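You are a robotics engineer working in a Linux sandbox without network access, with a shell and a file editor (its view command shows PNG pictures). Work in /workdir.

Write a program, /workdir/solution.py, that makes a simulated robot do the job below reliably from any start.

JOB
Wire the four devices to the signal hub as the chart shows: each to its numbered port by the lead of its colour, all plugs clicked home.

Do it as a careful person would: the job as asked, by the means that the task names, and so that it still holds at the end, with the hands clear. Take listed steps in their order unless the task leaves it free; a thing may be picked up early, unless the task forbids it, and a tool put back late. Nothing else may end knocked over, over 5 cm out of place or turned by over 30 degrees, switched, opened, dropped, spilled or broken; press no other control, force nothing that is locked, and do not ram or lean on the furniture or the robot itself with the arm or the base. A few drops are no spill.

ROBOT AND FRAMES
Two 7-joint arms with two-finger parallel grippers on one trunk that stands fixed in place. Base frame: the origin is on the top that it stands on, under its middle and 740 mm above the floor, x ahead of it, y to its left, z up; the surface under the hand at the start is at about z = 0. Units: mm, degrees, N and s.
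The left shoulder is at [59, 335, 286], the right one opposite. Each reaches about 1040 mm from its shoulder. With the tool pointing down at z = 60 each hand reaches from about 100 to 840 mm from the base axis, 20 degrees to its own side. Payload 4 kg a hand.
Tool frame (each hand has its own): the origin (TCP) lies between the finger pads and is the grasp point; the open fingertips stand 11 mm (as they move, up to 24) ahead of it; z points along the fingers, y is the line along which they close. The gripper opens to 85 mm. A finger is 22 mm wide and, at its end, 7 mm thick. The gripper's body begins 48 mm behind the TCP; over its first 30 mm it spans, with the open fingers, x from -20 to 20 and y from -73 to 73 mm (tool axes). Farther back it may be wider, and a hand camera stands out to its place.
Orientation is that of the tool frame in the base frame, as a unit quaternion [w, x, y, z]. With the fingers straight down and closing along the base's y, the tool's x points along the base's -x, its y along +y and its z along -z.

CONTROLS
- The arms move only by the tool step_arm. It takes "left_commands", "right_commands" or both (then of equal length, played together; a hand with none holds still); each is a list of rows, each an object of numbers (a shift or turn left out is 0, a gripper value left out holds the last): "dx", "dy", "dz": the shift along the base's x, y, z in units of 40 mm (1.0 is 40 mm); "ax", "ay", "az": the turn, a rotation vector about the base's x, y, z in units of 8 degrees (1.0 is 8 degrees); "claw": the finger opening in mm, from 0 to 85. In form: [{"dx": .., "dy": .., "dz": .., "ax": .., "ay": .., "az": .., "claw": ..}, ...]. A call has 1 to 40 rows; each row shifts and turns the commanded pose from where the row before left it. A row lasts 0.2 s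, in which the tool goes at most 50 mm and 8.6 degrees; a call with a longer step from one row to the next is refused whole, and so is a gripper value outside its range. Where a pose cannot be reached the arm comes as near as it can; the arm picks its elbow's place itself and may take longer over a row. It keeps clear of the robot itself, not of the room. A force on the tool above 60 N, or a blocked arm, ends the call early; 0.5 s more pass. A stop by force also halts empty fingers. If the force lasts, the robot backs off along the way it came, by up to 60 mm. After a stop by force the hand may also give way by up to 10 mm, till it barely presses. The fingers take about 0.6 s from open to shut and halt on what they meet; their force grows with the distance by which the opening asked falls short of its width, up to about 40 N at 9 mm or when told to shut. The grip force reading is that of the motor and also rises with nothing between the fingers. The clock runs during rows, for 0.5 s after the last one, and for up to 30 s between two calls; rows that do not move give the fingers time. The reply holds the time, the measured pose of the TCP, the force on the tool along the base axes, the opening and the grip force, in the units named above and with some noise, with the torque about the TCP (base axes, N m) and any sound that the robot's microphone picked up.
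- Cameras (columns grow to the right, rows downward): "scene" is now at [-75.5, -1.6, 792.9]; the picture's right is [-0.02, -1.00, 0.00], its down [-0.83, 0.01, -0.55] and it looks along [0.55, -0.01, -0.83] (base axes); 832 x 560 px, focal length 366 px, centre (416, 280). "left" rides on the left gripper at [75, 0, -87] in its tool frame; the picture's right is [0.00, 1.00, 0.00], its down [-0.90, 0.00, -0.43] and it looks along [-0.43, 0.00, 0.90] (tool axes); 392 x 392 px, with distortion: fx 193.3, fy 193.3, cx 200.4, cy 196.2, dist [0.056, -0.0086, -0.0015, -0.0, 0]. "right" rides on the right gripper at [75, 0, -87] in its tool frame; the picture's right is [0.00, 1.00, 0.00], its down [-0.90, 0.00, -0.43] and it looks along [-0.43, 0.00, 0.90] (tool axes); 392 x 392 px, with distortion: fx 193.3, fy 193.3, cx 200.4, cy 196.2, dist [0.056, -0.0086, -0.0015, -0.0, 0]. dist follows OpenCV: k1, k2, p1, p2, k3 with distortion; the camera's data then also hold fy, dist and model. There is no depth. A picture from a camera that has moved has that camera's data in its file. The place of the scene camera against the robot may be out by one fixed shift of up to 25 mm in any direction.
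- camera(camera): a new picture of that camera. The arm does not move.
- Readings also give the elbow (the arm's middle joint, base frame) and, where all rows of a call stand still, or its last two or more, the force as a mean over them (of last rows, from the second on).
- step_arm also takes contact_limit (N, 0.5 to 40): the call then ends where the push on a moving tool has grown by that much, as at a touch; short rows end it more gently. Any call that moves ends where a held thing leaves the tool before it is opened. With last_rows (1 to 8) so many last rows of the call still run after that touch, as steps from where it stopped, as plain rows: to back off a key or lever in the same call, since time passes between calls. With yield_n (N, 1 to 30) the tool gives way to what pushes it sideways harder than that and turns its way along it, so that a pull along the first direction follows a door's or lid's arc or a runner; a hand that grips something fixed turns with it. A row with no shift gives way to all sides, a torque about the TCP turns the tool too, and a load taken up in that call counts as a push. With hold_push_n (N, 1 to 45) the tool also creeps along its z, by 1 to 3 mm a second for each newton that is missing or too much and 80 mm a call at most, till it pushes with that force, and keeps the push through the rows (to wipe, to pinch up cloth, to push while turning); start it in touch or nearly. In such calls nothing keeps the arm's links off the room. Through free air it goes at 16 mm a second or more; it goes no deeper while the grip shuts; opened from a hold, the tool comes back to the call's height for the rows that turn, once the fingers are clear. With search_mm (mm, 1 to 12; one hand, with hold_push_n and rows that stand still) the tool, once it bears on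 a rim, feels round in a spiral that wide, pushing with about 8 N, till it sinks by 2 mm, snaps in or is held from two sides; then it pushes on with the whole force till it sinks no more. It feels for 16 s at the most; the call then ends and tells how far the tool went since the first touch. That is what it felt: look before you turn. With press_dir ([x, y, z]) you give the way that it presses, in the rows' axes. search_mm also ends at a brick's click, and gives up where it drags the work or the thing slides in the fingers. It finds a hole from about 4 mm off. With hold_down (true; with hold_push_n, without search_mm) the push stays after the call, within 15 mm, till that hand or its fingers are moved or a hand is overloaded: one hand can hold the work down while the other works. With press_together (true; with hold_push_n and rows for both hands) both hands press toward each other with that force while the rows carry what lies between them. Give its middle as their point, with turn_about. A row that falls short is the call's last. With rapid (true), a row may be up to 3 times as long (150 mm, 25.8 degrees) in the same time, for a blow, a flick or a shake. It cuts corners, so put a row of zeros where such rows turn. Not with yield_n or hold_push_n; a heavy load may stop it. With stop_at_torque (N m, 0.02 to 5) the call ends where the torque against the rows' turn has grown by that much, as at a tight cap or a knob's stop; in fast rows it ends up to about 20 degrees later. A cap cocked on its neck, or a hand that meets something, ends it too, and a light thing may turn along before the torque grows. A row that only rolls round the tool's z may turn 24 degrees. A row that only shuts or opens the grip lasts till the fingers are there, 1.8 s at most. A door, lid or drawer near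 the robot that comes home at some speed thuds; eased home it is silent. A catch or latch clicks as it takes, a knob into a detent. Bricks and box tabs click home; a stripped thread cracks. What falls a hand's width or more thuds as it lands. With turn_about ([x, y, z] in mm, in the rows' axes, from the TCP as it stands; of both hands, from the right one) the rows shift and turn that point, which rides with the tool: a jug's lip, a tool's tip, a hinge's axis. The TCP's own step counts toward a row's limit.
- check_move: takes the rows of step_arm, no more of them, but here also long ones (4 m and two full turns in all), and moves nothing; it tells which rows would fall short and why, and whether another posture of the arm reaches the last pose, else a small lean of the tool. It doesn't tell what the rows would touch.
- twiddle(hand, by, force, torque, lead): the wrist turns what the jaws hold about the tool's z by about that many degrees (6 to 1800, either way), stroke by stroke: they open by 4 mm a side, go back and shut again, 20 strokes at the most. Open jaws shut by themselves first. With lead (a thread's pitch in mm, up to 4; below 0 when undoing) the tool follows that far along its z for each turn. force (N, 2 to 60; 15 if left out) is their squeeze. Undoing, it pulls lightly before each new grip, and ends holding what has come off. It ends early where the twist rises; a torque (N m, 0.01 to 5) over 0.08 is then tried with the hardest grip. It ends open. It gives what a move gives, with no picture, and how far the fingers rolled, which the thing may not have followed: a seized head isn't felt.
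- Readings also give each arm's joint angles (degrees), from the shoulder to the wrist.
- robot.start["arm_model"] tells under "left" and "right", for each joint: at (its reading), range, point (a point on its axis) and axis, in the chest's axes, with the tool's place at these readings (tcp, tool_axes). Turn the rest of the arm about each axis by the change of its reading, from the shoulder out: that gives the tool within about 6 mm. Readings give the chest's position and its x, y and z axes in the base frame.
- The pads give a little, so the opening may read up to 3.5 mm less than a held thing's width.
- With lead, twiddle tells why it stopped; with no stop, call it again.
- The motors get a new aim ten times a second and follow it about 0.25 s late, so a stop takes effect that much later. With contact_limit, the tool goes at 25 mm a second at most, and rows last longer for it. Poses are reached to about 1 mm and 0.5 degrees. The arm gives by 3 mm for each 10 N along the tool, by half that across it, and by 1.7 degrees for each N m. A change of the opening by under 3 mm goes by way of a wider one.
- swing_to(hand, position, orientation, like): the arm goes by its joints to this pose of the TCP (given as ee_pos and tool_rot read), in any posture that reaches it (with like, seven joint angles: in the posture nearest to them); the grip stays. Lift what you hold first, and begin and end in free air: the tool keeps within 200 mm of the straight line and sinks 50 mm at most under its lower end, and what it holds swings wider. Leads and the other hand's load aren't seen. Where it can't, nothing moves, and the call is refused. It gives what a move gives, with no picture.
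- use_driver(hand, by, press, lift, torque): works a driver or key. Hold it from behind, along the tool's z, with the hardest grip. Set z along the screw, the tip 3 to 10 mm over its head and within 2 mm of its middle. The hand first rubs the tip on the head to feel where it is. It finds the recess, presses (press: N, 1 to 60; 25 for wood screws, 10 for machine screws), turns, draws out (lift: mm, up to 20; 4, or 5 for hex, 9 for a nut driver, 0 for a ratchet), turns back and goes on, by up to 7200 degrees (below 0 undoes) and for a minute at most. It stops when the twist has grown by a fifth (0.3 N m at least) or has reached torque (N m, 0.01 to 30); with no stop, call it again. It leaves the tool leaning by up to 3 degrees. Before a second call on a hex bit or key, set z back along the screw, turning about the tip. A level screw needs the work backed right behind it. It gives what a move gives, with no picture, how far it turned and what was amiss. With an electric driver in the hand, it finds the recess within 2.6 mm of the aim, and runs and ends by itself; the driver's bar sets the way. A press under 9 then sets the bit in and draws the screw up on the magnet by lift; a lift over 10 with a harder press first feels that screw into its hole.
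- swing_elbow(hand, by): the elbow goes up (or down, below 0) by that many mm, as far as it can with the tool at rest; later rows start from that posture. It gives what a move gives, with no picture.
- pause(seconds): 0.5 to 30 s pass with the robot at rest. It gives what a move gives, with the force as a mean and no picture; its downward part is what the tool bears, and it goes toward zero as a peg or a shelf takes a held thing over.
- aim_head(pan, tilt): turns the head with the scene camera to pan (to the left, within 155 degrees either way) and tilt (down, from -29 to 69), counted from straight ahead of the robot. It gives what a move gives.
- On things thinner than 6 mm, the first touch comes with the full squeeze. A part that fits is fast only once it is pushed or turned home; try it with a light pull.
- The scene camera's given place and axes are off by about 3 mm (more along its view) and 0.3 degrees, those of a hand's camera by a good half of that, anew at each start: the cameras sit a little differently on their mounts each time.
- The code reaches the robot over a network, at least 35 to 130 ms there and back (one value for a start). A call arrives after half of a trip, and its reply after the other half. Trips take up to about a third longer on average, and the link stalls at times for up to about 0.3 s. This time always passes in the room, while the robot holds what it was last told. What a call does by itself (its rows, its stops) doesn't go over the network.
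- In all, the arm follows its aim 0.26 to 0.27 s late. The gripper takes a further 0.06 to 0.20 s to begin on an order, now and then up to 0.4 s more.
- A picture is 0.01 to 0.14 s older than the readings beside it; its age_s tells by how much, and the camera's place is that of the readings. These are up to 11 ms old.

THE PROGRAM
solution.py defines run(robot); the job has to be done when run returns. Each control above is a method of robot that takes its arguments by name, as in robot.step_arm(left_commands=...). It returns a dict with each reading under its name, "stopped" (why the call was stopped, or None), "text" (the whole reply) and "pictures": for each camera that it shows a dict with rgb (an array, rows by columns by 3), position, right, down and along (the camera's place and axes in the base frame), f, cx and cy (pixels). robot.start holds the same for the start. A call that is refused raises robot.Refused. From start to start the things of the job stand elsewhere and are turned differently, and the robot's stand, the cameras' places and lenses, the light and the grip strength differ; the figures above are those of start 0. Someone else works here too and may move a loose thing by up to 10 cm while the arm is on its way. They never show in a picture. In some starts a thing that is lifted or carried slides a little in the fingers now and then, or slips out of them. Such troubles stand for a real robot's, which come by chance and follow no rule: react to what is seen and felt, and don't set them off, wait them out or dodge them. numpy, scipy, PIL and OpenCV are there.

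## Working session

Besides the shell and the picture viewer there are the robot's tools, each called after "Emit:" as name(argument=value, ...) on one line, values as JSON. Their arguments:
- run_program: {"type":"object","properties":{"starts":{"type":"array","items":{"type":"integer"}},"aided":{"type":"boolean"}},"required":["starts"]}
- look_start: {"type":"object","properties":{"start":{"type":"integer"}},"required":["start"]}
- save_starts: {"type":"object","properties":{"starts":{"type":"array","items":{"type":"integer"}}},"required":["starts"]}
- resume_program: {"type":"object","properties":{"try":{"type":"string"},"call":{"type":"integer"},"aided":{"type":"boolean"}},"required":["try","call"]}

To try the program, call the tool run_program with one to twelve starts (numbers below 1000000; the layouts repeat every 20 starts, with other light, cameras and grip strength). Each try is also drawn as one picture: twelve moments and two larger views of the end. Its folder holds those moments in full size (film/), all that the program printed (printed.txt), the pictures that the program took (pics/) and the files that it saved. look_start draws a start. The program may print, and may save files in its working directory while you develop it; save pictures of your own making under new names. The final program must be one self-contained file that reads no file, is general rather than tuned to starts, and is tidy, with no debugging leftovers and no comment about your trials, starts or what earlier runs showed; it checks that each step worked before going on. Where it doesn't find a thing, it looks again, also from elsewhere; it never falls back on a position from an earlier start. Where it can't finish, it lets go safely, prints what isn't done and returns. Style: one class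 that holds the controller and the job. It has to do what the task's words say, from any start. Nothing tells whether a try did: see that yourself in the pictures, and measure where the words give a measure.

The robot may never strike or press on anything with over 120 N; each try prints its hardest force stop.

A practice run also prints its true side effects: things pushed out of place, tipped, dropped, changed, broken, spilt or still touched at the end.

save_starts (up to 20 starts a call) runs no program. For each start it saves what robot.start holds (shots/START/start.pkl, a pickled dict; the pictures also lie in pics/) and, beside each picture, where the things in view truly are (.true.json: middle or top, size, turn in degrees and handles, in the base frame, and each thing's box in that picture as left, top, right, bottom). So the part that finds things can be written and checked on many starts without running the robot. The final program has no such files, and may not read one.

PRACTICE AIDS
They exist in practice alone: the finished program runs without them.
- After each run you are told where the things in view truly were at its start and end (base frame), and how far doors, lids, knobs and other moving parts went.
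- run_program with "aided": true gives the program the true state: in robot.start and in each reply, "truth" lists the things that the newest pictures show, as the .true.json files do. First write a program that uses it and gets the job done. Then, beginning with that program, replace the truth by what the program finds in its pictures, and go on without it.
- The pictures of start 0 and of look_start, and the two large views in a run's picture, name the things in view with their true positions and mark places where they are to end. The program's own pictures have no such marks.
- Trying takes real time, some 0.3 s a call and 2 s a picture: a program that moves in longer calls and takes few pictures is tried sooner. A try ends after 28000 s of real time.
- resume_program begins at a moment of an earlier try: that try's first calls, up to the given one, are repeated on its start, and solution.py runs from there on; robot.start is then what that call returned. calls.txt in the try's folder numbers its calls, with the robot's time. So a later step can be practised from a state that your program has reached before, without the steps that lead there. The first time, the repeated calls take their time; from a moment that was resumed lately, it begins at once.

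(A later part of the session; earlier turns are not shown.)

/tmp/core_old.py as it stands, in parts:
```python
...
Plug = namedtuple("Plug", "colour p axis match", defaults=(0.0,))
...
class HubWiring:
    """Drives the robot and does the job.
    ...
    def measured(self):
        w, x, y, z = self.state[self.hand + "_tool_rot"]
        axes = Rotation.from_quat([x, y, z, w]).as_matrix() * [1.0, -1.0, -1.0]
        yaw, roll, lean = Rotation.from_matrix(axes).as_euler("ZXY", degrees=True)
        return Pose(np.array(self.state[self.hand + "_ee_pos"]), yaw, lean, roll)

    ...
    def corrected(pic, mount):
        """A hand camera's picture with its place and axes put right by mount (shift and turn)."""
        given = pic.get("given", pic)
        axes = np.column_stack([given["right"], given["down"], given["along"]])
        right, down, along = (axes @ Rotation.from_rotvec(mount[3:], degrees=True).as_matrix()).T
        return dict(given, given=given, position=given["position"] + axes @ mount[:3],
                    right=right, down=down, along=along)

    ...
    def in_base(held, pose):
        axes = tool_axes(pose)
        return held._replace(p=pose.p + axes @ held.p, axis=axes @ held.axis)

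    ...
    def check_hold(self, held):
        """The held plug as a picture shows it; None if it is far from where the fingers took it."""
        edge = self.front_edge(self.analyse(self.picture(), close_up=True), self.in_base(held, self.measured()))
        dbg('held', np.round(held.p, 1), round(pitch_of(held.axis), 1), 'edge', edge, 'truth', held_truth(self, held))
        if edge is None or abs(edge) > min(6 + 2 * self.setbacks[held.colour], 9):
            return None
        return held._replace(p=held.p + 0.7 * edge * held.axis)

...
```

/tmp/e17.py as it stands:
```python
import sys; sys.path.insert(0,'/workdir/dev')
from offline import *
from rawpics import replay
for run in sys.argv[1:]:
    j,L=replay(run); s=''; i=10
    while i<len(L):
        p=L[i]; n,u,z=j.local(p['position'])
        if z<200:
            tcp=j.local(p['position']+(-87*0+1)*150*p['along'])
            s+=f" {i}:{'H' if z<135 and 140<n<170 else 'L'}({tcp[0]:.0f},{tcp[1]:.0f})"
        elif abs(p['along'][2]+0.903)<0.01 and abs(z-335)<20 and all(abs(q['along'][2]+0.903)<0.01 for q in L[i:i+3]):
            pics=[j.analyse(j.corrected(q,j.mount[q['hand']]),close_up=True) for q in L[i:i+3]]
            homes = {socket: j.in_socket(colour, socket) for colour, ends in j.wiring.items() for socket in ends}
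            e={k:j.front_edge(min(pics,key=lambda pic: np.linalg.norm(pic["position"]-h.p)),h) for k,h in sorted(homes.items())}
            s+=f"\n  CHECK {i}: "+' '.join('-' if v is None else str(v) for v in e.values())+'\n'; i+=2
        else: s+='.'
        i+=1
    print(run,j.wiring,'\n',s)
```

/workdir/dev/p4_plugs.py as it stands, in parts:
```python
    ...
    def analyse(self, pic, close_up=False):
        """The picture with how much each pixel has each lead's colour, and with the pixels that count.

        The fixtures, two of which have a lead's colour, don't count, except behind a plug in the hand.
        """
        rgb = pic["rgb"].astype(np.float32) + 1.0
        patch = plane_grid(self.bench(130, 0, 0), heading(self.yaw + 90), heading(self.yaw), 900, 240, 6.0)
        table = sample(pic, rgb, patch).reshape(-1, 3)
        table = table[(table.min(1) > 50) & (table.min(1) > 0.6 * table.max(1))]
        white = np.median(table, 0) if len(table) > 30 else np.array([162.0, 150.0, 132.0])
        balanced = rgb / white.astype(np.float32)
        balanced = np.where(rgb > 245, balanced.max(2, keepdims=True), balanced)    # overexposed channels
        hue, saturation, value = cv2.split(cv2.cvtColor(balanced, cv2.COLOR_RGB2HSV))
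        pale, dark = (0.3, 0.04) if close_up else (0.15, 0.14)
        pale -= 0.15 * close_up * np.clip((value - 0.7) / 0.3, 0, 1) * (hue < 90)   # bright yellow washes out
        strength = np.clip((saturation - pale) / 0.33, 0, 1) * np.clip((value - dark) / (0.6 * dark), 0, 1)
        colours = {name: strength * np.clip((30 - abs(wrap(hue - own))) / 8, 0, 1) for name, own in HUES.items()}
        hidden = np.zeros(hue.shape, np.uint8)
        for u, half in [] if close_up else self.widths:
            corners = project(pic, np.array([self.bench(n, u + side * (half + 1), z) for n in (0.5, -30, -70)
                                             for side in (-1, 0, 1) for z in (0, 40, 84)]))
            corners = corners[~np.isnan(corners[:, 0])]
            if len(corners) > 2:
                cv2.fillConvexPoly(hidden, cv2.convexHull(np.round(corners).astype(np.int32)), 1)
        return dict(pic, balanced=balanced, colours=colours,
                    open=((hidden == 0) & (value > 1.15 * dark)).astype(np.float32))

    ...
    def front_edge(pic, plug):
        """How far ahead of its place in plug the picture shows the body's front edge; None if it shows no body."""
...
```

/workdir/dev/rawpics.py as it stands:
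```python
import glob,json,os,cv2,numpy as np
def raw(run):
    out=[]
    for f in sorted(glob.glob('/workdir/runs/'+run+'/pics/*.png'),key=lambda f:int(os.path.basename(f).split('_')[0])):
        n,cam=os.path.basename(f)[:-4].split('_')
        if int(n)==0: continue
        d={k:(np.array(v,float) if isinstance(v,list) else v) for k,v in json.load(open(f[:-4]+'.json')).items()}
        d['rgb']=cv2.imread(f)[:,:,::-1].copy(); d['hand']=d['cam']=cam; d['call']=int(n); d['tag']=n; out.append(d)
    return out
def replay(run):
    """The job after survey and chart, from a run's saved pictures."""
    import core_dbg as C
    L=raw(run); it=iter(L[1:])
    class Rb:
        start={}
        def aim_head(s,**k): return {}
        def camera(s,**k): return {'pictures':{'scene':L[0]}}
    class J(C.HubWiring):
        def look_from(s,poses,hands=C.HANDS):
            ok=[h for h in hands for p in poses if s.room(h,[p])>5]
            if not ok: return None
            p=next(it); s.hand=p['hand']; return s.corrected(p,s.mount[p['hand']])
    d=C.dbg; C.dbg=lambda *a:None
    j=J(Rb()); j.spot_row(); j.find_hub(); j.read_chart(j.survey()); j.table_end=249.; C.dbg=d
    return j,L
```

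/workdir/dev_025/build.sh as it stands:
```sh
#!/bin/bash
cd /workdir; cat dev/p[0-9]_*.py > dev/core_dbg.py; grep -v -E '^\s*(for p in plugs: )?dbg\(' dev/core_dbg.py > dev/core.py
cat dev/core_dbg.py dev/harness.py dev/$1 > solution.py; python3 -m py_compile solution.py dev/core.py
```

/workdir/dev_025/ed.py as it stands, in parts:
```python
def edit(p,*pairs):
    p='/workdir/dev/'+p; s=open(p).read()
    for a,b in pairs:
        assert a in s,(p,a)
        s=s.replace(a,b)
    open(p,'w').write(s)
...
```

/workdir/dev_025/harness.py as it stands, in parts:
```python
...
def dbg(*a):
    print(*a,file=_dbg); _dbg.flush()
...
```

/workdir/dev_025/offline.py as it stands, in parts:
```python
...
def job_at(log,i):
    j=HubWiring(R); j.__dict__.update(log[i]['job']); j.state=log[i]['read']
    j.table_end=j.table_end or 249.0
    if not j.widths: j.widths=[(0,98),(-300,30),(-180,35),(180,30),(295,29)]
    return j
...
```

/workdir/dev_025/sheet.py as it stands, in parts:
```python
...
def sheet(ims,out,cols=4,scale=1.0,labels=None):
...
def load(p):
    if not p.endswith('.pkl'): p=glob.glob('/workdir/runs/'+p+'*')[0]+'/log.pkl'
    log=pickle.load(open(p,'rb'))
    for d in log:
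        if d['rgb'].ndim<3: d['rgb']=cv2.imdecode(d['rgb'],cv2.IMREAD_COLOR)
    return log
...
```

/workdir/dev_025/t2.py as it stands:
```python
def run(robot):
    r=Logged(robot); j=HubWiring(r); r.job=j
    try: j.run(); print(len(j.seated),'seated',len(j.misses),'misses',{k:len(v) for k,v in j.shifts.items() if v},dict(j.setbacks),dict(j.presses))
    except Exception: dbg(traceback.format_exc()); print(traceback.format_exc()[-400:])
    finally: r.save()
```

```bash
cd /workdir/dev; python3 - <<'E'
from ed import *
edit('p4_plugs.py',('''        balanced = np.where(rgb > 245, balanced.max(2, keepdims=True), balanced)    # overexposed channels
        hue, saturation, value = cv2.split(cv2.cvtColor(balanced, cv2.COLOR_RGB2HSV))
''','''        unclipped = np.where(rgb > 245, balanced.max(2, keepdims=True), balanced)
        hue, saturation, value = cv2.split(cv2.cvtColor(unclipped, cv2.COLOR_RGB2HSV))
'''))
E
./build.sh t2.py; python3 /tmp/e18.py; python3 /tmp/e17.py 027_start70107 | grep CHECK | head -5
cat > /tmp/e20.py <<'E'
import sys,os,re; sys.path.insert(0,'/workdir/dev'); sys.path.insert(0,'/tmp')
from offline import *
import core_old as O
from multiprocessing import Pool
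def one(d):
    out=[]; log=load(d+'/log.pkl'); txt=open(d+'/dbg.txt').read()
    for m in re.finditer(r'\[pic (\d+)\] #\d+ check_hold.*\nheld \[([^\]]*)\] (\S+) edge (\S+)',txt):
        i=int(m.group(1)); colour=re.findall(r'PICK (\w+)',txt[:m.start()])[-1]
        j=job_at(log,i); a=np.radians(float(m.group(3)))
        held=Plug(colour,np.array(m.group(2).split(),float),np.array([-np.cos(a),0,np.sin(a)]))
        q=j.corrected(log[i],j.mount[log[i]['hand']]); h=j.in_base(held,j.measured())
        out.append((os.path.basename(d),i,colour,O.HubWiring.front_edge(O.HubWiring.analyse(j,q,True),h),j.front_edge(j.analyse(q,True),h)))
    return out
if __name__=='__main__':
    with Pool(2) as P: res=sum(P.map(one,sorted(glob.glob('/workdir/runs/02[0-6]_*'))),[])
    print(len(res),[r for r in res if r[3] is None or r[4] is None or abs(r[3]-r[4])>0.6])
E
python3 /tmp/e20.py
```

```text
1032 11
Counter({('70107', 'yellow', True, False): 7, ('70801', 'yellow', True, False): 4})
  CHECK 29: - - - - -16.25 - - 0.0
  CHECK 67: 1.5 0.25 0.5 1.0 1.25 -0.25 1.25 0.5
  CHECK 170: 1.0 0.25 0.25 0.75 1.5 0.0 -1.25 0.5
  CHECK 182: 1.25 0.75 0.5 1.25 1.5 0.0 -1.75 0.0
  CHECK 194: 1.25 0.5 0.5 1.25 1.25 -0.25 -1.5 0.5
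388 [('020_start30414', 29, 'yellow', np.float64(2.75), np.float64(11.0))]
```

```bash
cd /workdir/dev; python3 - <<'E'
from ed import *
edit('p4_plugs.py',('''np.clip((value - 0.7) / 0.3, 0, 1) * (hue < 90)   # bright''','''np.clip((rgb[..., 0] - 215) / 25, 0, 1) * (hue < 90)   # bright'''))
E
./build.sh t2.py; python3 /tmp/e18.py; python3 /tmp/e20.py; cat > /tmp/e21.py <<'E'
import sys; sys.path.insert(0,'/workdir/dev')
from offline import *
from rawpics import raw
a=load('020_start30414')[29]['rgb']; L=raw('027_start70309')
ims=[cv2.resize(a[170:310,130:270],(392,392))]+[L[i]['rgb'] for i in (82,83,87,88,89,95,106)]
sheet(ims,'/workdir/v/s.png',4,0.9)
E
python3 /tmp/e21.py
```

```text
1032 11
Counter({('70107', 'yellow', True, False): 7, ('70801', 'yellow', True, False): 4})
388 []
```

View /workdir/v/s.png

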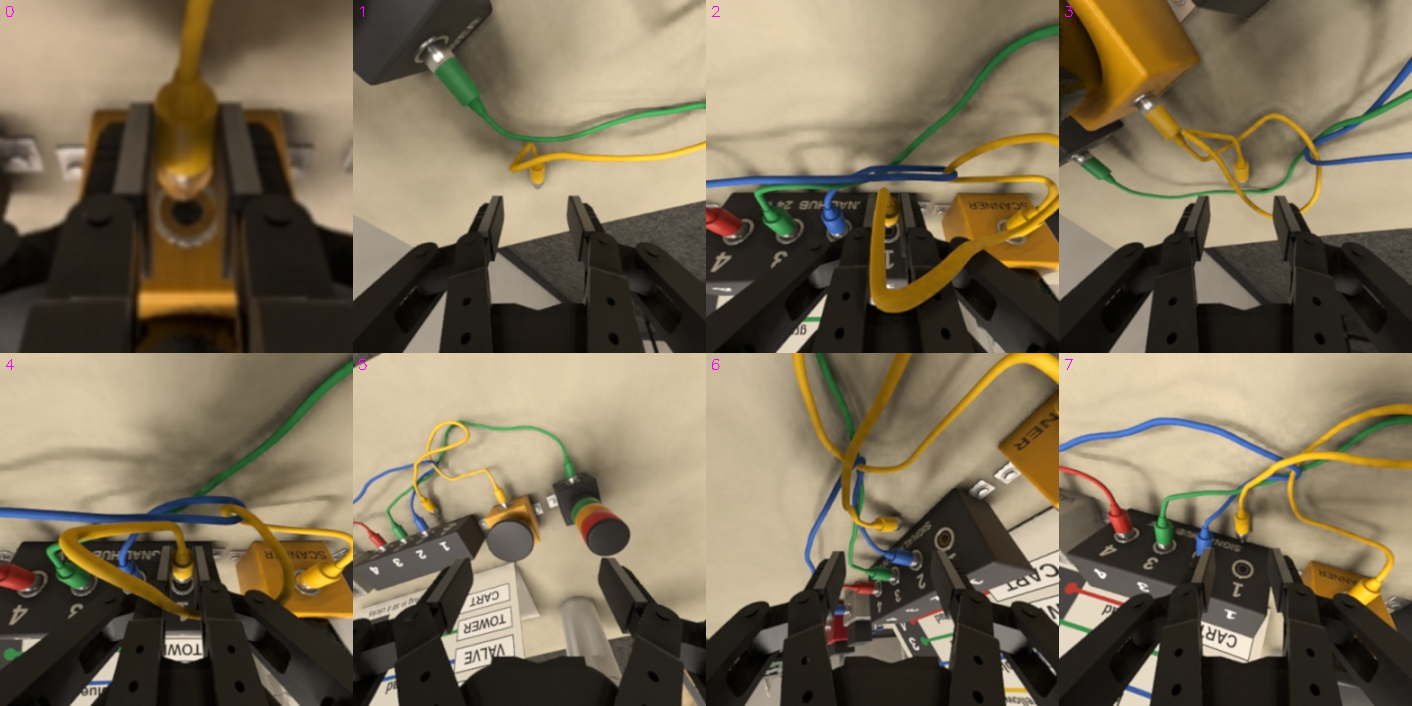

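```bash
cd /workdir/dev; ls; wc -l p*.py; cat final.sh build.sh ed.py; cat p0_head.py p1_motion.py
```

```text
__pycache__
base.py
brief.sh
build.sh
chartview.py
core.py
core_dbg.py
crop.py
ed.py
evalchart.py
evalplug.py
final.sh
final_027.py
geo.py
harness.py
layouts.py
mix.py
odd.sh
offline.py
old
p0_head.py
p1_motion.py
p2_survey.py
p3_chart.py
p4_plugs.py
p5_plan.py
p6_job.py
rawpics.py
sheet.py
t1.py
t2.py
t3.py
t4.py
t5.py
  179 p0_head.py
  150 p1_motion.py
  187 p2_survey.py
   84 p3_chart.py
  259 p4_plugs.py
  391 p5_plan.py
  252 p6_job.py
 1502 total
#!/bin/bash
cd /workdir; dev/build.sh t2.py; cp dev/core.py solution.py; printf '\n\ndef run(robot):\n    HubWiring(robot).run()\n' >> solution.py; python3 -m py_compile solution.py
#!/bin/bash
cd /workdir; cat dev/p[0-9]_*.py > dev/core_dbg.py; grep -v -E '^\s*(for p in plugs: )?dbg\(' dev/core_dbg.py > dev/core.py
cat dev/core_dbg.py dev/harness.py dev/$1 > solution.py; python3 -m py_compile solution.py dev/core.py
def edit(p,*pairs):
    p='/workdir/dev/'+p; s=open(p).read()
    for a,b in pairs:
        assert a in s,(p,a)
        s=s.replace(a,b)
    open(p,'w').write(s)
def block(p,a,b,new):
    p='/workdir/dev/'+p; s=open(p).read(); i=s.index(a); k=s.index(b,i) if b else len(s)
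    open(p,'w').write(s[:i]+new+s[k:])
"""Wire four devices to a signal hub as the chart behind them shows.

Lengths are mm, angles degrees, forces N. Besides the base frame there is a bench frame: its
origin lies on the table under the middle of the hub's ports, n points out of the sockets,
u runs along the row (to the right for one who faces the sockets) and z points up.
"""
import itertools
from collections import Counter, defaultdict, namedtuple

import cv2
import numpy as np
from scipy import ndimage
from scipy.optimize import least_squares
from scipy.spatial.transform import Rotation

HANDS = ("left", "right")
UP = np.array([0.0, 0.0, 1.0])

# The robot.
SHOULDERS = {"left": np.array([60.0, 330.0, 286.0]), "right": np.array([60.0, -330.0, 286.0])}
UPPER_ARM, FOREARM, WRIST_TO_TCP = 421.0, 314.5, 310.0
CAMERA_IN_TOOL = np.array([75.0, 0.0, -87.0])
CAMERA_TILT = 25.4
FINGERTIP = 23.7            # ahead of the TCP, with the fingers nearly shut
PARK_Z = 400.0
TRAVEL_Z = 310.0            # the tool clears the chart and the light tower here
CARRY_Z = 95.0              # a carried plug clears the wired leads here

# The parts.
SOCKET_Z, PORT_PITCH = 45.0, 45.0
HUES = {"red": 0.0, "yellow": 49.0, "green": 146.0, "blue": 223.0}
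# A plug's pieces as (place along its axis, radius) at both ends; 0 is the coloured body's middle.
BODY = ((-12.0, 7.5), (12.0, 7.5))
BOOT = ((-20.5, 2.9), (-12.0, 4.8))
STUB = ((-26.0, 2.2), (-20.5, 2.2))
COLLAR = ((12.0, 8.0), (22.0, 8.0))
NOSE = ((22.0, 4.5), (34.0, 4.5))
PLUG_RADIUS, SEATED_N, TIP = 8.0, 22.0, 34.0
CABLE_RADIUS, CABLE_LENGTH = 2.25, 430.0

# A tool pose in the base frame. yaw is where the camera's side of the hand points, lean tips
# the hand toward that side, and roll tips it about the level line through the fingers.
Pose = namedtuple("Pose", "p yaw lean roll", defaults=(0.0,))
# A plug: the middle of its body, the way its nose points, and how well a picture bears that out.
Plug = namedtuple("Plug", "colour p axis match", defaults=(0.0,))
# A way to pick a plug up, and where it is then to be: in a socket or, with none, on the table.
Pick = namedtuple("Pick", "cost hand pose opening plug goal socket")
# A way to take a lead by its cable, and the poses through which it is then to be drawn.
Drag = namedtuple("Drag", "cost hand pose opening colour way")


def wrap(angle):
    return (angle + 180.0) % 360.0 - 180.0


def unit(v):
    return v / np.linalg.norm(v, axis=-1, keepdims=True)


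def heading(yaw):
    return np.array([np.cos(np.radians(yaw)), np.sin(np.radians(yaw)), 0.0])


def bearing(v):
    return float(np.degrees(np.arctan2(v[1], v[0])))


def tool_axes(pose):
    """The tool's x, y and z as the columns of a matrix."""
    turn = Rotation.from_euler("ZXY", [pose.yaw, pose.roll, pose.lean], degrees=True)
    return turn.as_matrix() * [1.0, -1.0, -1.0]


def project(pic, points):
    """Pixels of points of the base frame; NaN for those out of the lens's field."""
    offset = np.asarray(points, float) - pic["position"]
    depth = offset @ pic["along"]
    depth = np.where(depth > 1.0, depth, np.nan)
    x, y = offset @ pic["right"] / depth, offset @ pic["down"] / depth
    k1, k2, p1, p2, k3 = pic.get("dist", np.zeros(5))
    r = x * x + y * y
    gain = np.where(r < 3.0, 1 + r * (k1 + r * (k2 + r * k3)), np.nan)
    x, y = (x * gain + 2 * p1 * x * y + p2 * (r + 2 * x * x),
            y * gain + p1 * (r + 2 * y * y) + 2 * p2 * x * y)
    return np.stack([x * pic["f"] + pic["cx"], y * pic.get("fy", pic["f"]) + pic["cy"]], -1)


def sight_lines(pic, pixels):
    """Unit vectors from the camera through the pixels."""
    pixels = np.asarray(pixels, float)
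    lens = np.array([[pic["f"], 0, pic["cx"]], [0, pic.get("fy", pic["f"]), pic["cy"]], [0, 0, 1]])
    flat = cv2.undistortPoints(pixels.reshape(-1, 1, 2), lens, pic.get("dist", np.zeros(5)))
    flat = flat.reshape(pixels.shape)
    return unit(flat[..., :1] * pic["right"] + flat[..., 1:] * pic["down"] + pic["along"])


def at_height(pic, pixels, z):
    """Where the sight lines through the pixels reach the height z."""
    lines = sight_lines(pic, pixels)
    return pic["position"] + lines * (z - pic["position"][2]) / lines[..., 2:]


def plane_grid(origin, right, down, width, height, step):
    """Points of a plane, laid out like a picture that is centred on origin."""
    a, b = np.meshgrid(np.arange(-width / 2, width / 2, step), np.arange(-height / 2, height / 2, step))
    return origin + a[..., None] * right + b[..., None] * down


def sample(pic, image, grid):
    """What image, which has the pixels of pic, shows at a grid of points; 0 outside it."""
    pixels = np.nan_to_num(project(pic, grid), nan=-9.0).astype(np.float32)
    return cv2.remap(image, pixels[..., 0], pixels[..., 1], cv2.INTER_LINEAR)


def disc(radius):
    size = 2 * int(round(radius)) + 1
    return cv2.getStructuringElement(cv2.MORPH_ELLIPSE, (size, size))


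def pointing(yaw, pitch):
    return heading(yaw) * np.cos(np.radians(pitch)) + UP * np.sin(np.radians(pitch))


def pitch_of(axis):
    return float(np.degrees(np.arcsin(axis[2])))


def side_of(plug, other):
    """1 if the other plug lies to the left of a plug's axis, -1 if to its right."""
    return np.sign(np.cross(plug.axis, other.p - plug.p)[2])


def outline(pic, plug, piece):
    """The corners of the outline of a piece of a plug; None if it is out of the lens's field."""
    side = unit(np.cross(UP, plug.axis))
    angles = np.radians(np.arange(0, 360, 15))[:, None]
    circle = np.cos(angles) * side + np.sin(angles) * np.cross(plug.axis, side)
    rim = project(pic, np.vstack([plug.p + place * plug.axis + radius * circle for place, radius in piece]))
    if np.isnan(rim).any():
        return None
    return rim[cv2.convexHull(rim.astype(np.float32), returnPoints=False)[:, 0]]


def outline_distance(pic, plug, piece, pixels):
    """How many pixels each of pixels lies outside the outline of a piece of a plug."""
    hull = outline(pic, plug, piece)
    if hull is None:
        return np.full(len(pixels), 99.0)
    edges = unit(np.roll(hull, -1, 0) - hull)
    outward = np.column_stack([edges[:, 1], -edges[:, 0]])
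    return (pixels @ outward.T - (hull * outward).sum(1)).max(1)


class HubWiring:
    """Drives the robot and does the job.

    It finds the sockets and reads the chart. Then it looks over the table again and again, each time
    to plug one end in or to lay a lead so that it can be taken, till all plugs are seen to be home.
    """

    def __init__(self, robot):
        self.robot = robot
        self.state = robot.start
        self.mount = {hand: np.zeros(6) for hand in HANDS}  # how each hand camera really sits
        self.hand = None                                    # the hand that is out over the bench
        self.squeezing = False                              # its fingers were last told to shut
        self.origin, self.yaw = None, None                  # the bench frame
        self.sockets = []                                   # the hub's four, then the devices'
        self.widths = []                                    # (u, half width) of the hub, then the devices
        self.table_end = None                               # n of the table's edge
        self.wiring = {}                                    # colour: the numbers of its two sockets
        self.seated = {}                                    # number of a socket: the colour in it
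        self.clicked = False                                # a click was heard since this was last reset
        self.in_doubt = False                               # a plug may not be where seated has it
        self.misses = []                                    # plugs as they lay when a pick failed
        self.shifts = defaultdict(list)                     # colour: the ways in which the lead was shifted
        self.setbacks = Counter()                           # colour: how often a plug had to be put back
        self.presses = Counter()                            # socket: how often its plug stood out

    # ------------------------------------------------------------------ frames and reach

    def bench(self, n, u, z):
        return self.origin + n * heading(self.yaw) + u * heading(self.yaw + 90) + z * UP

    def local(self, points):
        """n, u and z of points of the base frame."""
        return (points - self.origin) @ np.column_stack([heading(self.yaw), heading(self.yaw + 90), UP])

    @staticmethod
    def posture(hand, pose):
        """For the elbow-up posture: the degrees left to the nearest limit, and the last joint's turn."""
        axes = tool_axes(pose)
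        wrist = pose.p - WRIST_TO_TCP * axes[:, 2] - SHOULDERS[hand]
        reach, azimuth = np.linalg.norm(wrist), bearing(wrist)
        cosine = (reach ** 2 - UPPER_ARM ** 2 - FOREARM ** 2) / (2 * UPPER_ARM * FOREARM)
        if abs(cosine) >= 1:
            return -20.0 * abs(cosine), wrap(pose.yaw - azimuth)
        elbow = np.degrees(np.arccos(cosine))
        shoulder = np.degrees(np.arccos(wrist[2] / reach)
                              - np.arcsin(FOREARM * np.sin(np.radians(elbow)) / reach))
        forearm = Rotation.from_euler("ZY", [azimuth, shoulder + elbow], degrees=True).as_matrix()
        joints = forearm.T @ axes * [-1.0, -1.0, 1.0]
        bend = np.degrees(np.arccos(np.clip(joints[2, 2], -1, 1)))
        twist = bearing(joints[:, 2])
        turn = -np.degrees(np.arctan2(joints[2, 1], -joints[2, 0]))
        room = min(elbow - 14, 143 - elbow, 76 - shoulder, 115 - bend, bend - 8,
                   (100 - abs(twist)) / 2, (170 - abs(turn)) / 2, (np.hypot(*wrist[:2]) - 170) / 5)
        return room, turn

    def turn_between(self, hand, a, b):
        """The change of yaw from one pose to another, the way round that keeps the wrist within its range."""
        wanted = self.posture(hand, b)[1] - self.posture(hand, a)[1]
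        return wanted + wrap(b.yaw - a.yaw - wanted)

    def route(self, hand, poses, stride=40.0):
        """Small steps through the poses."""
        steps = []
        for a, b in zip(poses, poses[1:]):
            turn = self.turn_between(hand, a, b)
            angle = np.hypot(turn, b.lean - a.lean) + abs(b.roll - a.roll)
            count = int(np.ceil(max(np.linalg.norm(b.p - a.p) / stride, angle / 7.5, 1.0)))
            steps += [Pose(a.p + t * (b.p - a.p), a.yaw + t * turn, a.lean + t * (b.lean - a.lean),
                           a.roll + t * (b.roll - a.roll)) for t in np.arange(1, count + 1) / count]
        return steps

    def room(self, hand, poses):
        """The degrees left to the nearest joint limit along a way through the poses."""
        return min(self.posture(hand, step)[0] for step in [poses[0]] + self.route(hand, poses))

    # ------------------------------------------------------------------ moving

    def call(self, control, **arguments):
        reply = getattr(self.robot, control)(**arguments)
        self.clicked |= "snap" in str(reply.get("heard"))
        self.in_doubt |= "pop" in str(reply.get("heard"))
        if control != "camera":
            self.state = reply
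        return reply

    def measured(self):
        w, x, y, z = self.state[self.hand + "_tool_rot"]
        axes = Rotation.from_quat([x, y, z, w]).as_matrix() * [1.0, -1.0, -1.0]
        yaw, roll, lean = Rotation.from_matrix(axes).as_euler("ZXY", degrees=True)
        return Pose(np.array(self.state[self.hand + "_ee_pos"]), yaw, lean, roll)

    def gap(self):
        return self.state[self.hand + "_finger_gap"]

    def send(self, rows, **options):
        self.call("step_arm", **{self.hand + "_commands": rows}, **options)

    def off(self, pose):
        """How far the hand is from a pose; a degree counts as a millimetre."""
        now = self.measured()
        askew = Rotation.from_matrix(tool_axes(now) @ tool_axes(pose).T).magnitude()
        return max(np.linalg.norm(now.p - pose.p), np.degrees(askew))

    def move(self, *poses, claw=None, stride=40.0, **options):
        """Take the hand in use through the poses. True if it got to the last one."""
        last = self.measured()
        rows = []
        for step in self.route(self.hand, [last, *poses], stride):
            shift = (step.p - last.p) / 40.0
            turn = Rotation.from_matrix(tool_axes(step) @ tool_axes(last).T).as_rotvec(degrees=True) / 8.0
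            rows.append(dict(zip(("dx", "dy", "dz", "ax", "ay", "az"), map(float, (*shift, *turn)))))
            last = step
        if claw is not None:
            rows[0]["claw"] = claw
        rows.append({})
        for first in range(0, len(rows), 40):
            self.send(rows[first:first + 40], **options)
            if self.state["stopped"]:
                return False
        return self.off(last) < 15

    def settle(self, pose):
        """Take up what is left of the way to a pose that the hand has nearly reached."""
        for _ in range(2):
            if self.off(pose) > 0.8:
                self.move(pose, stride=10)

    def grip(self, opening):
        self.squeezing = opening == 0
        for _ in range(3):
            self.send([{"claw": opening}, {}])
            if not self.state["stopped"]:
                break

    @staticmethod
    def raised(pose, z):
        return pose._replace(p=pose.p + max(z - pose.p[2], 0) * UP)

    @staticmethod
    def backed_off(pose, distance):
        return pose._replace(p=pose.p - distance * tool_axes(pose)[:, 2])

    def high_over(self, hand, pose):
        """The upright pose at travelling height over a pose, or as near to that as the arm reaches."""
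        high = self.raised(pose, TRAVEL_Z)._replace(lean=0.0, roll=0.0)
        inward = unit((SHOULDERS[hand] - high.p) * [1, 1, 0])
        nearer = [high._replace(p=high.p + shift * inward) for shift in range(0, 200, 15)]
        return next((place for place in nearer if self.room(hand, [place]) > 6), high)

    def park(self):
        """Bring the hand in use up and aside, in the elbow-up posture."""
        if not self.hand:
            return
        now = self.measured()
        self.move(self.raised(now, 170), self.high_over(self.hand, self.raised(now, PARK_Z - 30)))
        yaw = 35 * np.sign(SHOULDERS[self.hand][1])
        place = SHOULDERS[self.hand] * [1, 1, 0] + 380 * heading(yaw) + PARK_Z * UP
        x, y, z, w = Rotation.from_matrix(tool_axes(Pose(place, yaw, 0.0))).as_quat()
        try:
            self.call("swing_to", hand=self.hand, position=place.tolist(), orientation=[w, x, y, z],
                      like=[-35, 10, 0, 90, 0, 80, 0])
        except self.robot.Refused:
            self.move(Pose(place, yaw, 0.0))
        self.hand = None

    def go(self, hand, *poses, claw):
        """Bring an empty hand through poses above the bench; the other hand makes way."""
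        way = []
        if hand != self.hand:
            self.park()
            self.hand = hand
            way = [self.high_over(hand, poses[0])]
        elif self.widths and self.swept_clearance(hand, [self.measured(), poses[0]], 85) < 8:
            way = [self.high_over(hand, self.measured()), self.high_over(hand, poses[0])]
        return self.move(*way, *poses, claw=claw)
```

```bash
cd /workdir/dev; cat p2_survey.py
```

```text
    # ------------------------------------------------------------------ pictures

    @staticmethod
    def corrected(pic, mount):
        """A hand camera's picture with its place and axes put right by mount (shift and turn)."""
        given = pic.get("given", pic)
        axes = np.column_stack([given["right"], given["down"], given["along"]])
        right, down, along = (axes @ Rotation.from_rotvec(mount[3:], degrees=True).as_matrix()).T
        return dict(given, given=given, position=given["position"] + axes @ mount[:3],
                    right=right, down=down, along=along)

    def picture(self):
        pic = self.call("camera", camera=self.hand)["pictures"][self.hand]
        return self.corrected(dict(pic, hand=self.hand), self.mount[self.hand])

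    @staticmethod
    def view_pose(target, yaw, lean, distance, ahead=8.0):
        """The pose from which the camera sees target, so many degrees clear of the picture's middle."""
        slope = np.radians(90 - lean - CAMERA_TILT + ahead)
        camera = target + distance * (np.cos(slope) * heading(yaw) + np.sin(slope) * UP)
        pose = Pose(camera, yaw, lean)
        return pose._replace(p=camera - tool_axes(pose) @ CAMERA_IN_TOOL)

    def look_from(self, poses, hands=HANDS):
        """A picture from the first of the poses that a hand gets to, or None. The hand in use goes first."""
        for hand in sorted(hands, key=lambda name: name != self.hand):
            for pose in poses:
                if self.room(hand, [pose]) > 5 and self.go(hand, pose, claw=85):
                    return self.picture()
        return None

    # ------------------------------------------------------------------ the row of fixtures

    def spot_row(self):
        """Set the bench frame roughly, from the yellow scanner and the red cart in the head's view."""
        for pan, tilt in ((0, 55), (20, 60), (-20, 60), (0, 45)):
            self.call("aim_head", pan=pan, tilt=tilt)
            pic = self.call("camera", camera="scene")["pictures"]["scene"]
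            grid = plane_grid(np.array([450.0, 0, 50]), heading(90), heading(0), 1300, 850, 2.0)
            hsv = cv2.cvtColor(sample(pic, pic["rgb"], grid).astype(np.float32) / 255, cv2.COLOR_RGB2HSV)
            blobs = []
            for hue, saturation in ((38, 0.55), (355, 0.42)):
                mask = (abs(wrap(hsv[..., 0] - hue)) < 15) & (hsv[..., 1] > saturation) & (hsv[..., 2] > 0.12)
                mask = cv2.morphologyEx(mask.astype(np.uint8), cv2.MORPH_OPEN, disc(2))
                labels, count = ndimage.label(cv2.morphologyEx(mask, cv2.MORPH_CLOSE, disc(3)))
                parts = [grid[labels == k] for k in range(1, count + 1)]
                blobs.append([(len(part), part.mean(0)) for part in parts if len(part) > 300])
            pairs = [(a * b, p, q) for (a, p), (b, q) in itertools.product(*blobs)
                     if 400 < np.linalg.norm(p - q) < 540]
            if pairs:
                _, scanner, cart = max(pairs, key=lambda pair: pair[0])
                self.yaw = bearing(cart - scanner) - 90
                self.origin = (scanner + 0.37 * (cart - scanner)) * [1, 1, 0] + 45 * heading(self.yaw)
                return
        raise RuntimeError("the devices were not found")

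    def rings(self, pic, centre, width, height):
        """Socket rings in a patch of the fixtures' front: (roundness, pixel), the roundest first."""
        step = 0.5
        grid = plane_grid(centre, heading(self.yaw + 90), -UP, width + 32, height + 32, step)
        patch = np.sqrt(sample(pic, pic["rgb"].astype(np.float32), grid))
        radius = np.hypot(*np.mgrid[-32:33, -32:33]) * step
        rims = [np.maximum(0, 1 - abs(radius - r)).astype(np.float32) for r in range(3, 16)]
        means = np.array([cv2.filter2D(patch, -1, rim / rim.sum()) for rim in rims])
        round_part = (np.diff(means, axis=0) ** 2).sum((0, 3))
        edges = sum((np.gradient(patch, step, axis=a) ** 2).sum(2) for a in (0, 1))
        score = round_part / (cv2.filter2D(edges, -1, sum(rim / rim.sum() for rim in rims)) + 2.0)
        inside = cv2.erode(sample(pic, np.ones(pic["rgb"].shape[:2], np.uint8), grid), disc(28),
                           borderValue=0)
        found = []
        for row, column in np.argwhere((score == cv2.dilate(score, disc(30))) & (inside > 0) & (score > 0.1)):
            near = np.s_[row - 3:row + 4, column - 3:column + 4]
            weight = np.maximum(round_part[near] - 0.8 * round_part[row, column], 0)
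            point = (grid[near] * weight[..., None]).sum((0, 1)) / weight.sum()
            found.append((float(score[row, column]), project(pic, point)))
        return sorted(found, key=lambda ring: -ring[0])

    def fit_hub(self, pic):
        """Set the bench frame by four rings in a row at the ports' pitch. True if they were there."""
        pixels = [pixel for _, pixel in self.rings(pic, self.bench(0, 0, SOCKET_Z), 330, 130)[:8]]
        points = sorted((at_height(pic, pixel, SOCKET_Z) for pixel in pixels), key=lambda p: self.local(p)[1])
        for four in map(np.array, itertools.combinations(points, 4)):
            along = unit(four[3] - four[0])
            ideal = four.mean(0) + np.outer(np.arange(4) - 1.5, along) * PORT_PITCH
            if abs(four - ideal).max() < 3.5 and abs(wrap(bearing(along) - 90 - self.yaw)) < 15:
                self.origin, self.yaw = four.mean(0) * [1, 1, 0], bearing(along) - 90
                return True
        return False

    def find_hub(self):
        for u, turn, distance in ((0, 0, 270), (-40, 20, 250), (40, -20, 250), (0, 0, 330)):
            pic = self.look_from([self.view_pose(self.bench(0, u, SOCKET_Z), self.yaw + turn, lean, distance)
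                                  for lean in (25, 15)])
            if pic is not None and self.fit_hub(pic):
                return
        raise RuntimeError("the hub's ports were not found")

    def ring_pixel(self, pic, socket, slack=10.0):
        """The pixel of the ring that is expected at socket, or None if the picture doesn't show it well."""
        pixel = project(pic, socket)
        facing = unit(pic["position"] - socket) @ heading(self.yaw)
        if not (facing > 0.38 and 15 < pixel[0] < 377 and 15 < pixel[1] < 216):
            return None
        found = self.rings(pic, socket, 2 * slack, 2 * slack)
        return found[0][1] if found and found[0][0] > 0.4 else None

    def adjust(self, pics):
        """Fit the sockets' places and the hand cameras' mounts to the rings in the pictures."""
        sightings = [(pic, k, self.ring_pixel(self.corrected(pic, self.mount[pic["hand"]]), socket))
                     for pic in pics for k, socket in enumerate(self.sockets)]
        sightings = [sighting for sighting in sightings if sighting[2] is not None]
        spread = np.array([2.0, 2.0, 4.0, 0.25, 0.25, 0.25])

        def misfit(values):
            mounts, sockets = dict(zip(HANDS, values[:12].reshape(2, 6))), values[12:].reshape(-1, 3)
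            fixed = {id(pic): self.corrected(pic, mounts[pic["hand"]]) for pic in pics}
            errors = [(project(fixed[id(pic)], sockets[k]) - pixel) / 0.25 for pic, k, pixel in sightings]
            return np.concatenate(errors + [mount / spread for mount in mounts.values()]
                                  + [(sockets[:, 2] - SOCKET_Z) / 1.0])

        first = np.concatenate([*(self.mount[hand] for hand in HANDS), *self.sockets])
        fit = least_squares(misfit, first, loss="soft_l1", f_scale=1.5, max_nfev=30)
        self.mount = dict(zip(HANDS, fit.x[:12].reshape(2, 6)))
        self.sockets = list(fit.x[12:].reshape(-1, 3))

    def new_sockets(self, pic):
        """Add the sockets of devices that a picture shows squarely."""
        middle = self.local(pic["position"])[1]
        for roundness, pixel in self.rings(pic, self.bench(0, middle, SOCKET_Z), 330, 16):
            point = at_height(pic, pixel, SOCKET_Z)
            if (roundness > 0.45 and pixel[1] < 216 and abs(self.local(point)[0]) < 12
                    and all(np.linalg.norm(point - known) > 30 for known in self.sockets)):
                self.sockets.append(point)

    def half_width(self, pic, u, least, most):
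        """Half the width of the fixture whose front has its middle at u."""
        grid = plane_grid(self.bench(0, u, 36), heading(self.yaw + 90), -UP, 2 * most + 1, 40, 1.0)
        patch = np.sqrt(sample(pic, pic["rgb"].astype(np.float32), grid))
        edges = np.sqrt(np.linalg.norm(np.gradient(patch, axis=1), axis=2)).mean(0)
        return least + int(np.argmax((edges[most:] * edges[most::-1])[least:]))

    def survey(self):
        """Find the sockets and calibrate both hand cameras on them; return the pictures taken."""
        self.sockets = [self.bench(0, (k - 1.5) * PORT_PITCH, SOCKET_Z) for k in range(4)]
        pics = []
        for hand in sorted(HANDS, key=lambda name: name != self.hand):
            side = np.sign(SHOULDERS[hand][1])
            for u, turn, lean, distance, ahead in ((0, 0, 30, 210, 2), (70, 30, 38, 220, 8),
                                                   (150, -28, 22, 210, 2), (235, 0, 28, 190, 1)):
                poses = [self.view_pose(self.bench(0, side * u, SOCKET_Z), self.yaw + side * turn,
                                        lean + more, distance, ahead) for more in (0, -5, -10, 6)]
                pic = self.look_from(poses, [hand])
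                if pic is None and u > 200:
                    pic = self.look_from(poses)
                if pic is not None:
                    pics.append(pic)
                    if turn == 0:
                        self.new_sockets(pic)
        for u in (200, -200, 300, -300, 380, -380):
            if len(self.sockets) < 8:
                pic = self.look_from([self.view_pose(self.bench(0, u, SOCKET_Z), self.yaw, lean, 220, 2)
                                      for lean in (25, 18, 12)])
                if pic is not None:
                    pics.append(pic)
                    self.new_sockets(pic)
        if len(self.sockets) != 8:
            raise RuntimeError(f"{len(self.sockets)} sockets were found instead of 8")
        self.adjust(pics)
        points = np.array(self.sockets)
        along = np.linalg.svd((points - points.mean(0))[:, :2])[2][0]
        self.origin = points[:4].mean(0) * [1, 1, 0]
        self.yaw += (bearing(along) - self.yaw) % 180 - 90
        pics = [self.corrected(pic, self.mount[pic["hand"]]) for pic in pics]
        self.widths = [(0.0, self.half_width(self.squarest(pics, self.bench(0, 0, SOCKET_Z)), 0, 85, 115))]
        for socket in self.sockets[4:]:
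            u = self.local(socket)[1]
            self.widths.append((u, self.half_width(self.squarest(pics, socket), u, 22, 42)))
        return pics

    def squarest(self, pics, point):
        """The picture that shows the fixtures' front at point in the most detail."""
        def detail(pic):
            pixel, offset = project(pic, point), pic["position"] - point
            seen = 40 < pixel[0] < 352 and 30 < pixel[1] < 212
            return seen * (offset @ heading(self.yaw)) / (offset @ offset)
        return max(pics, key=detail)
```

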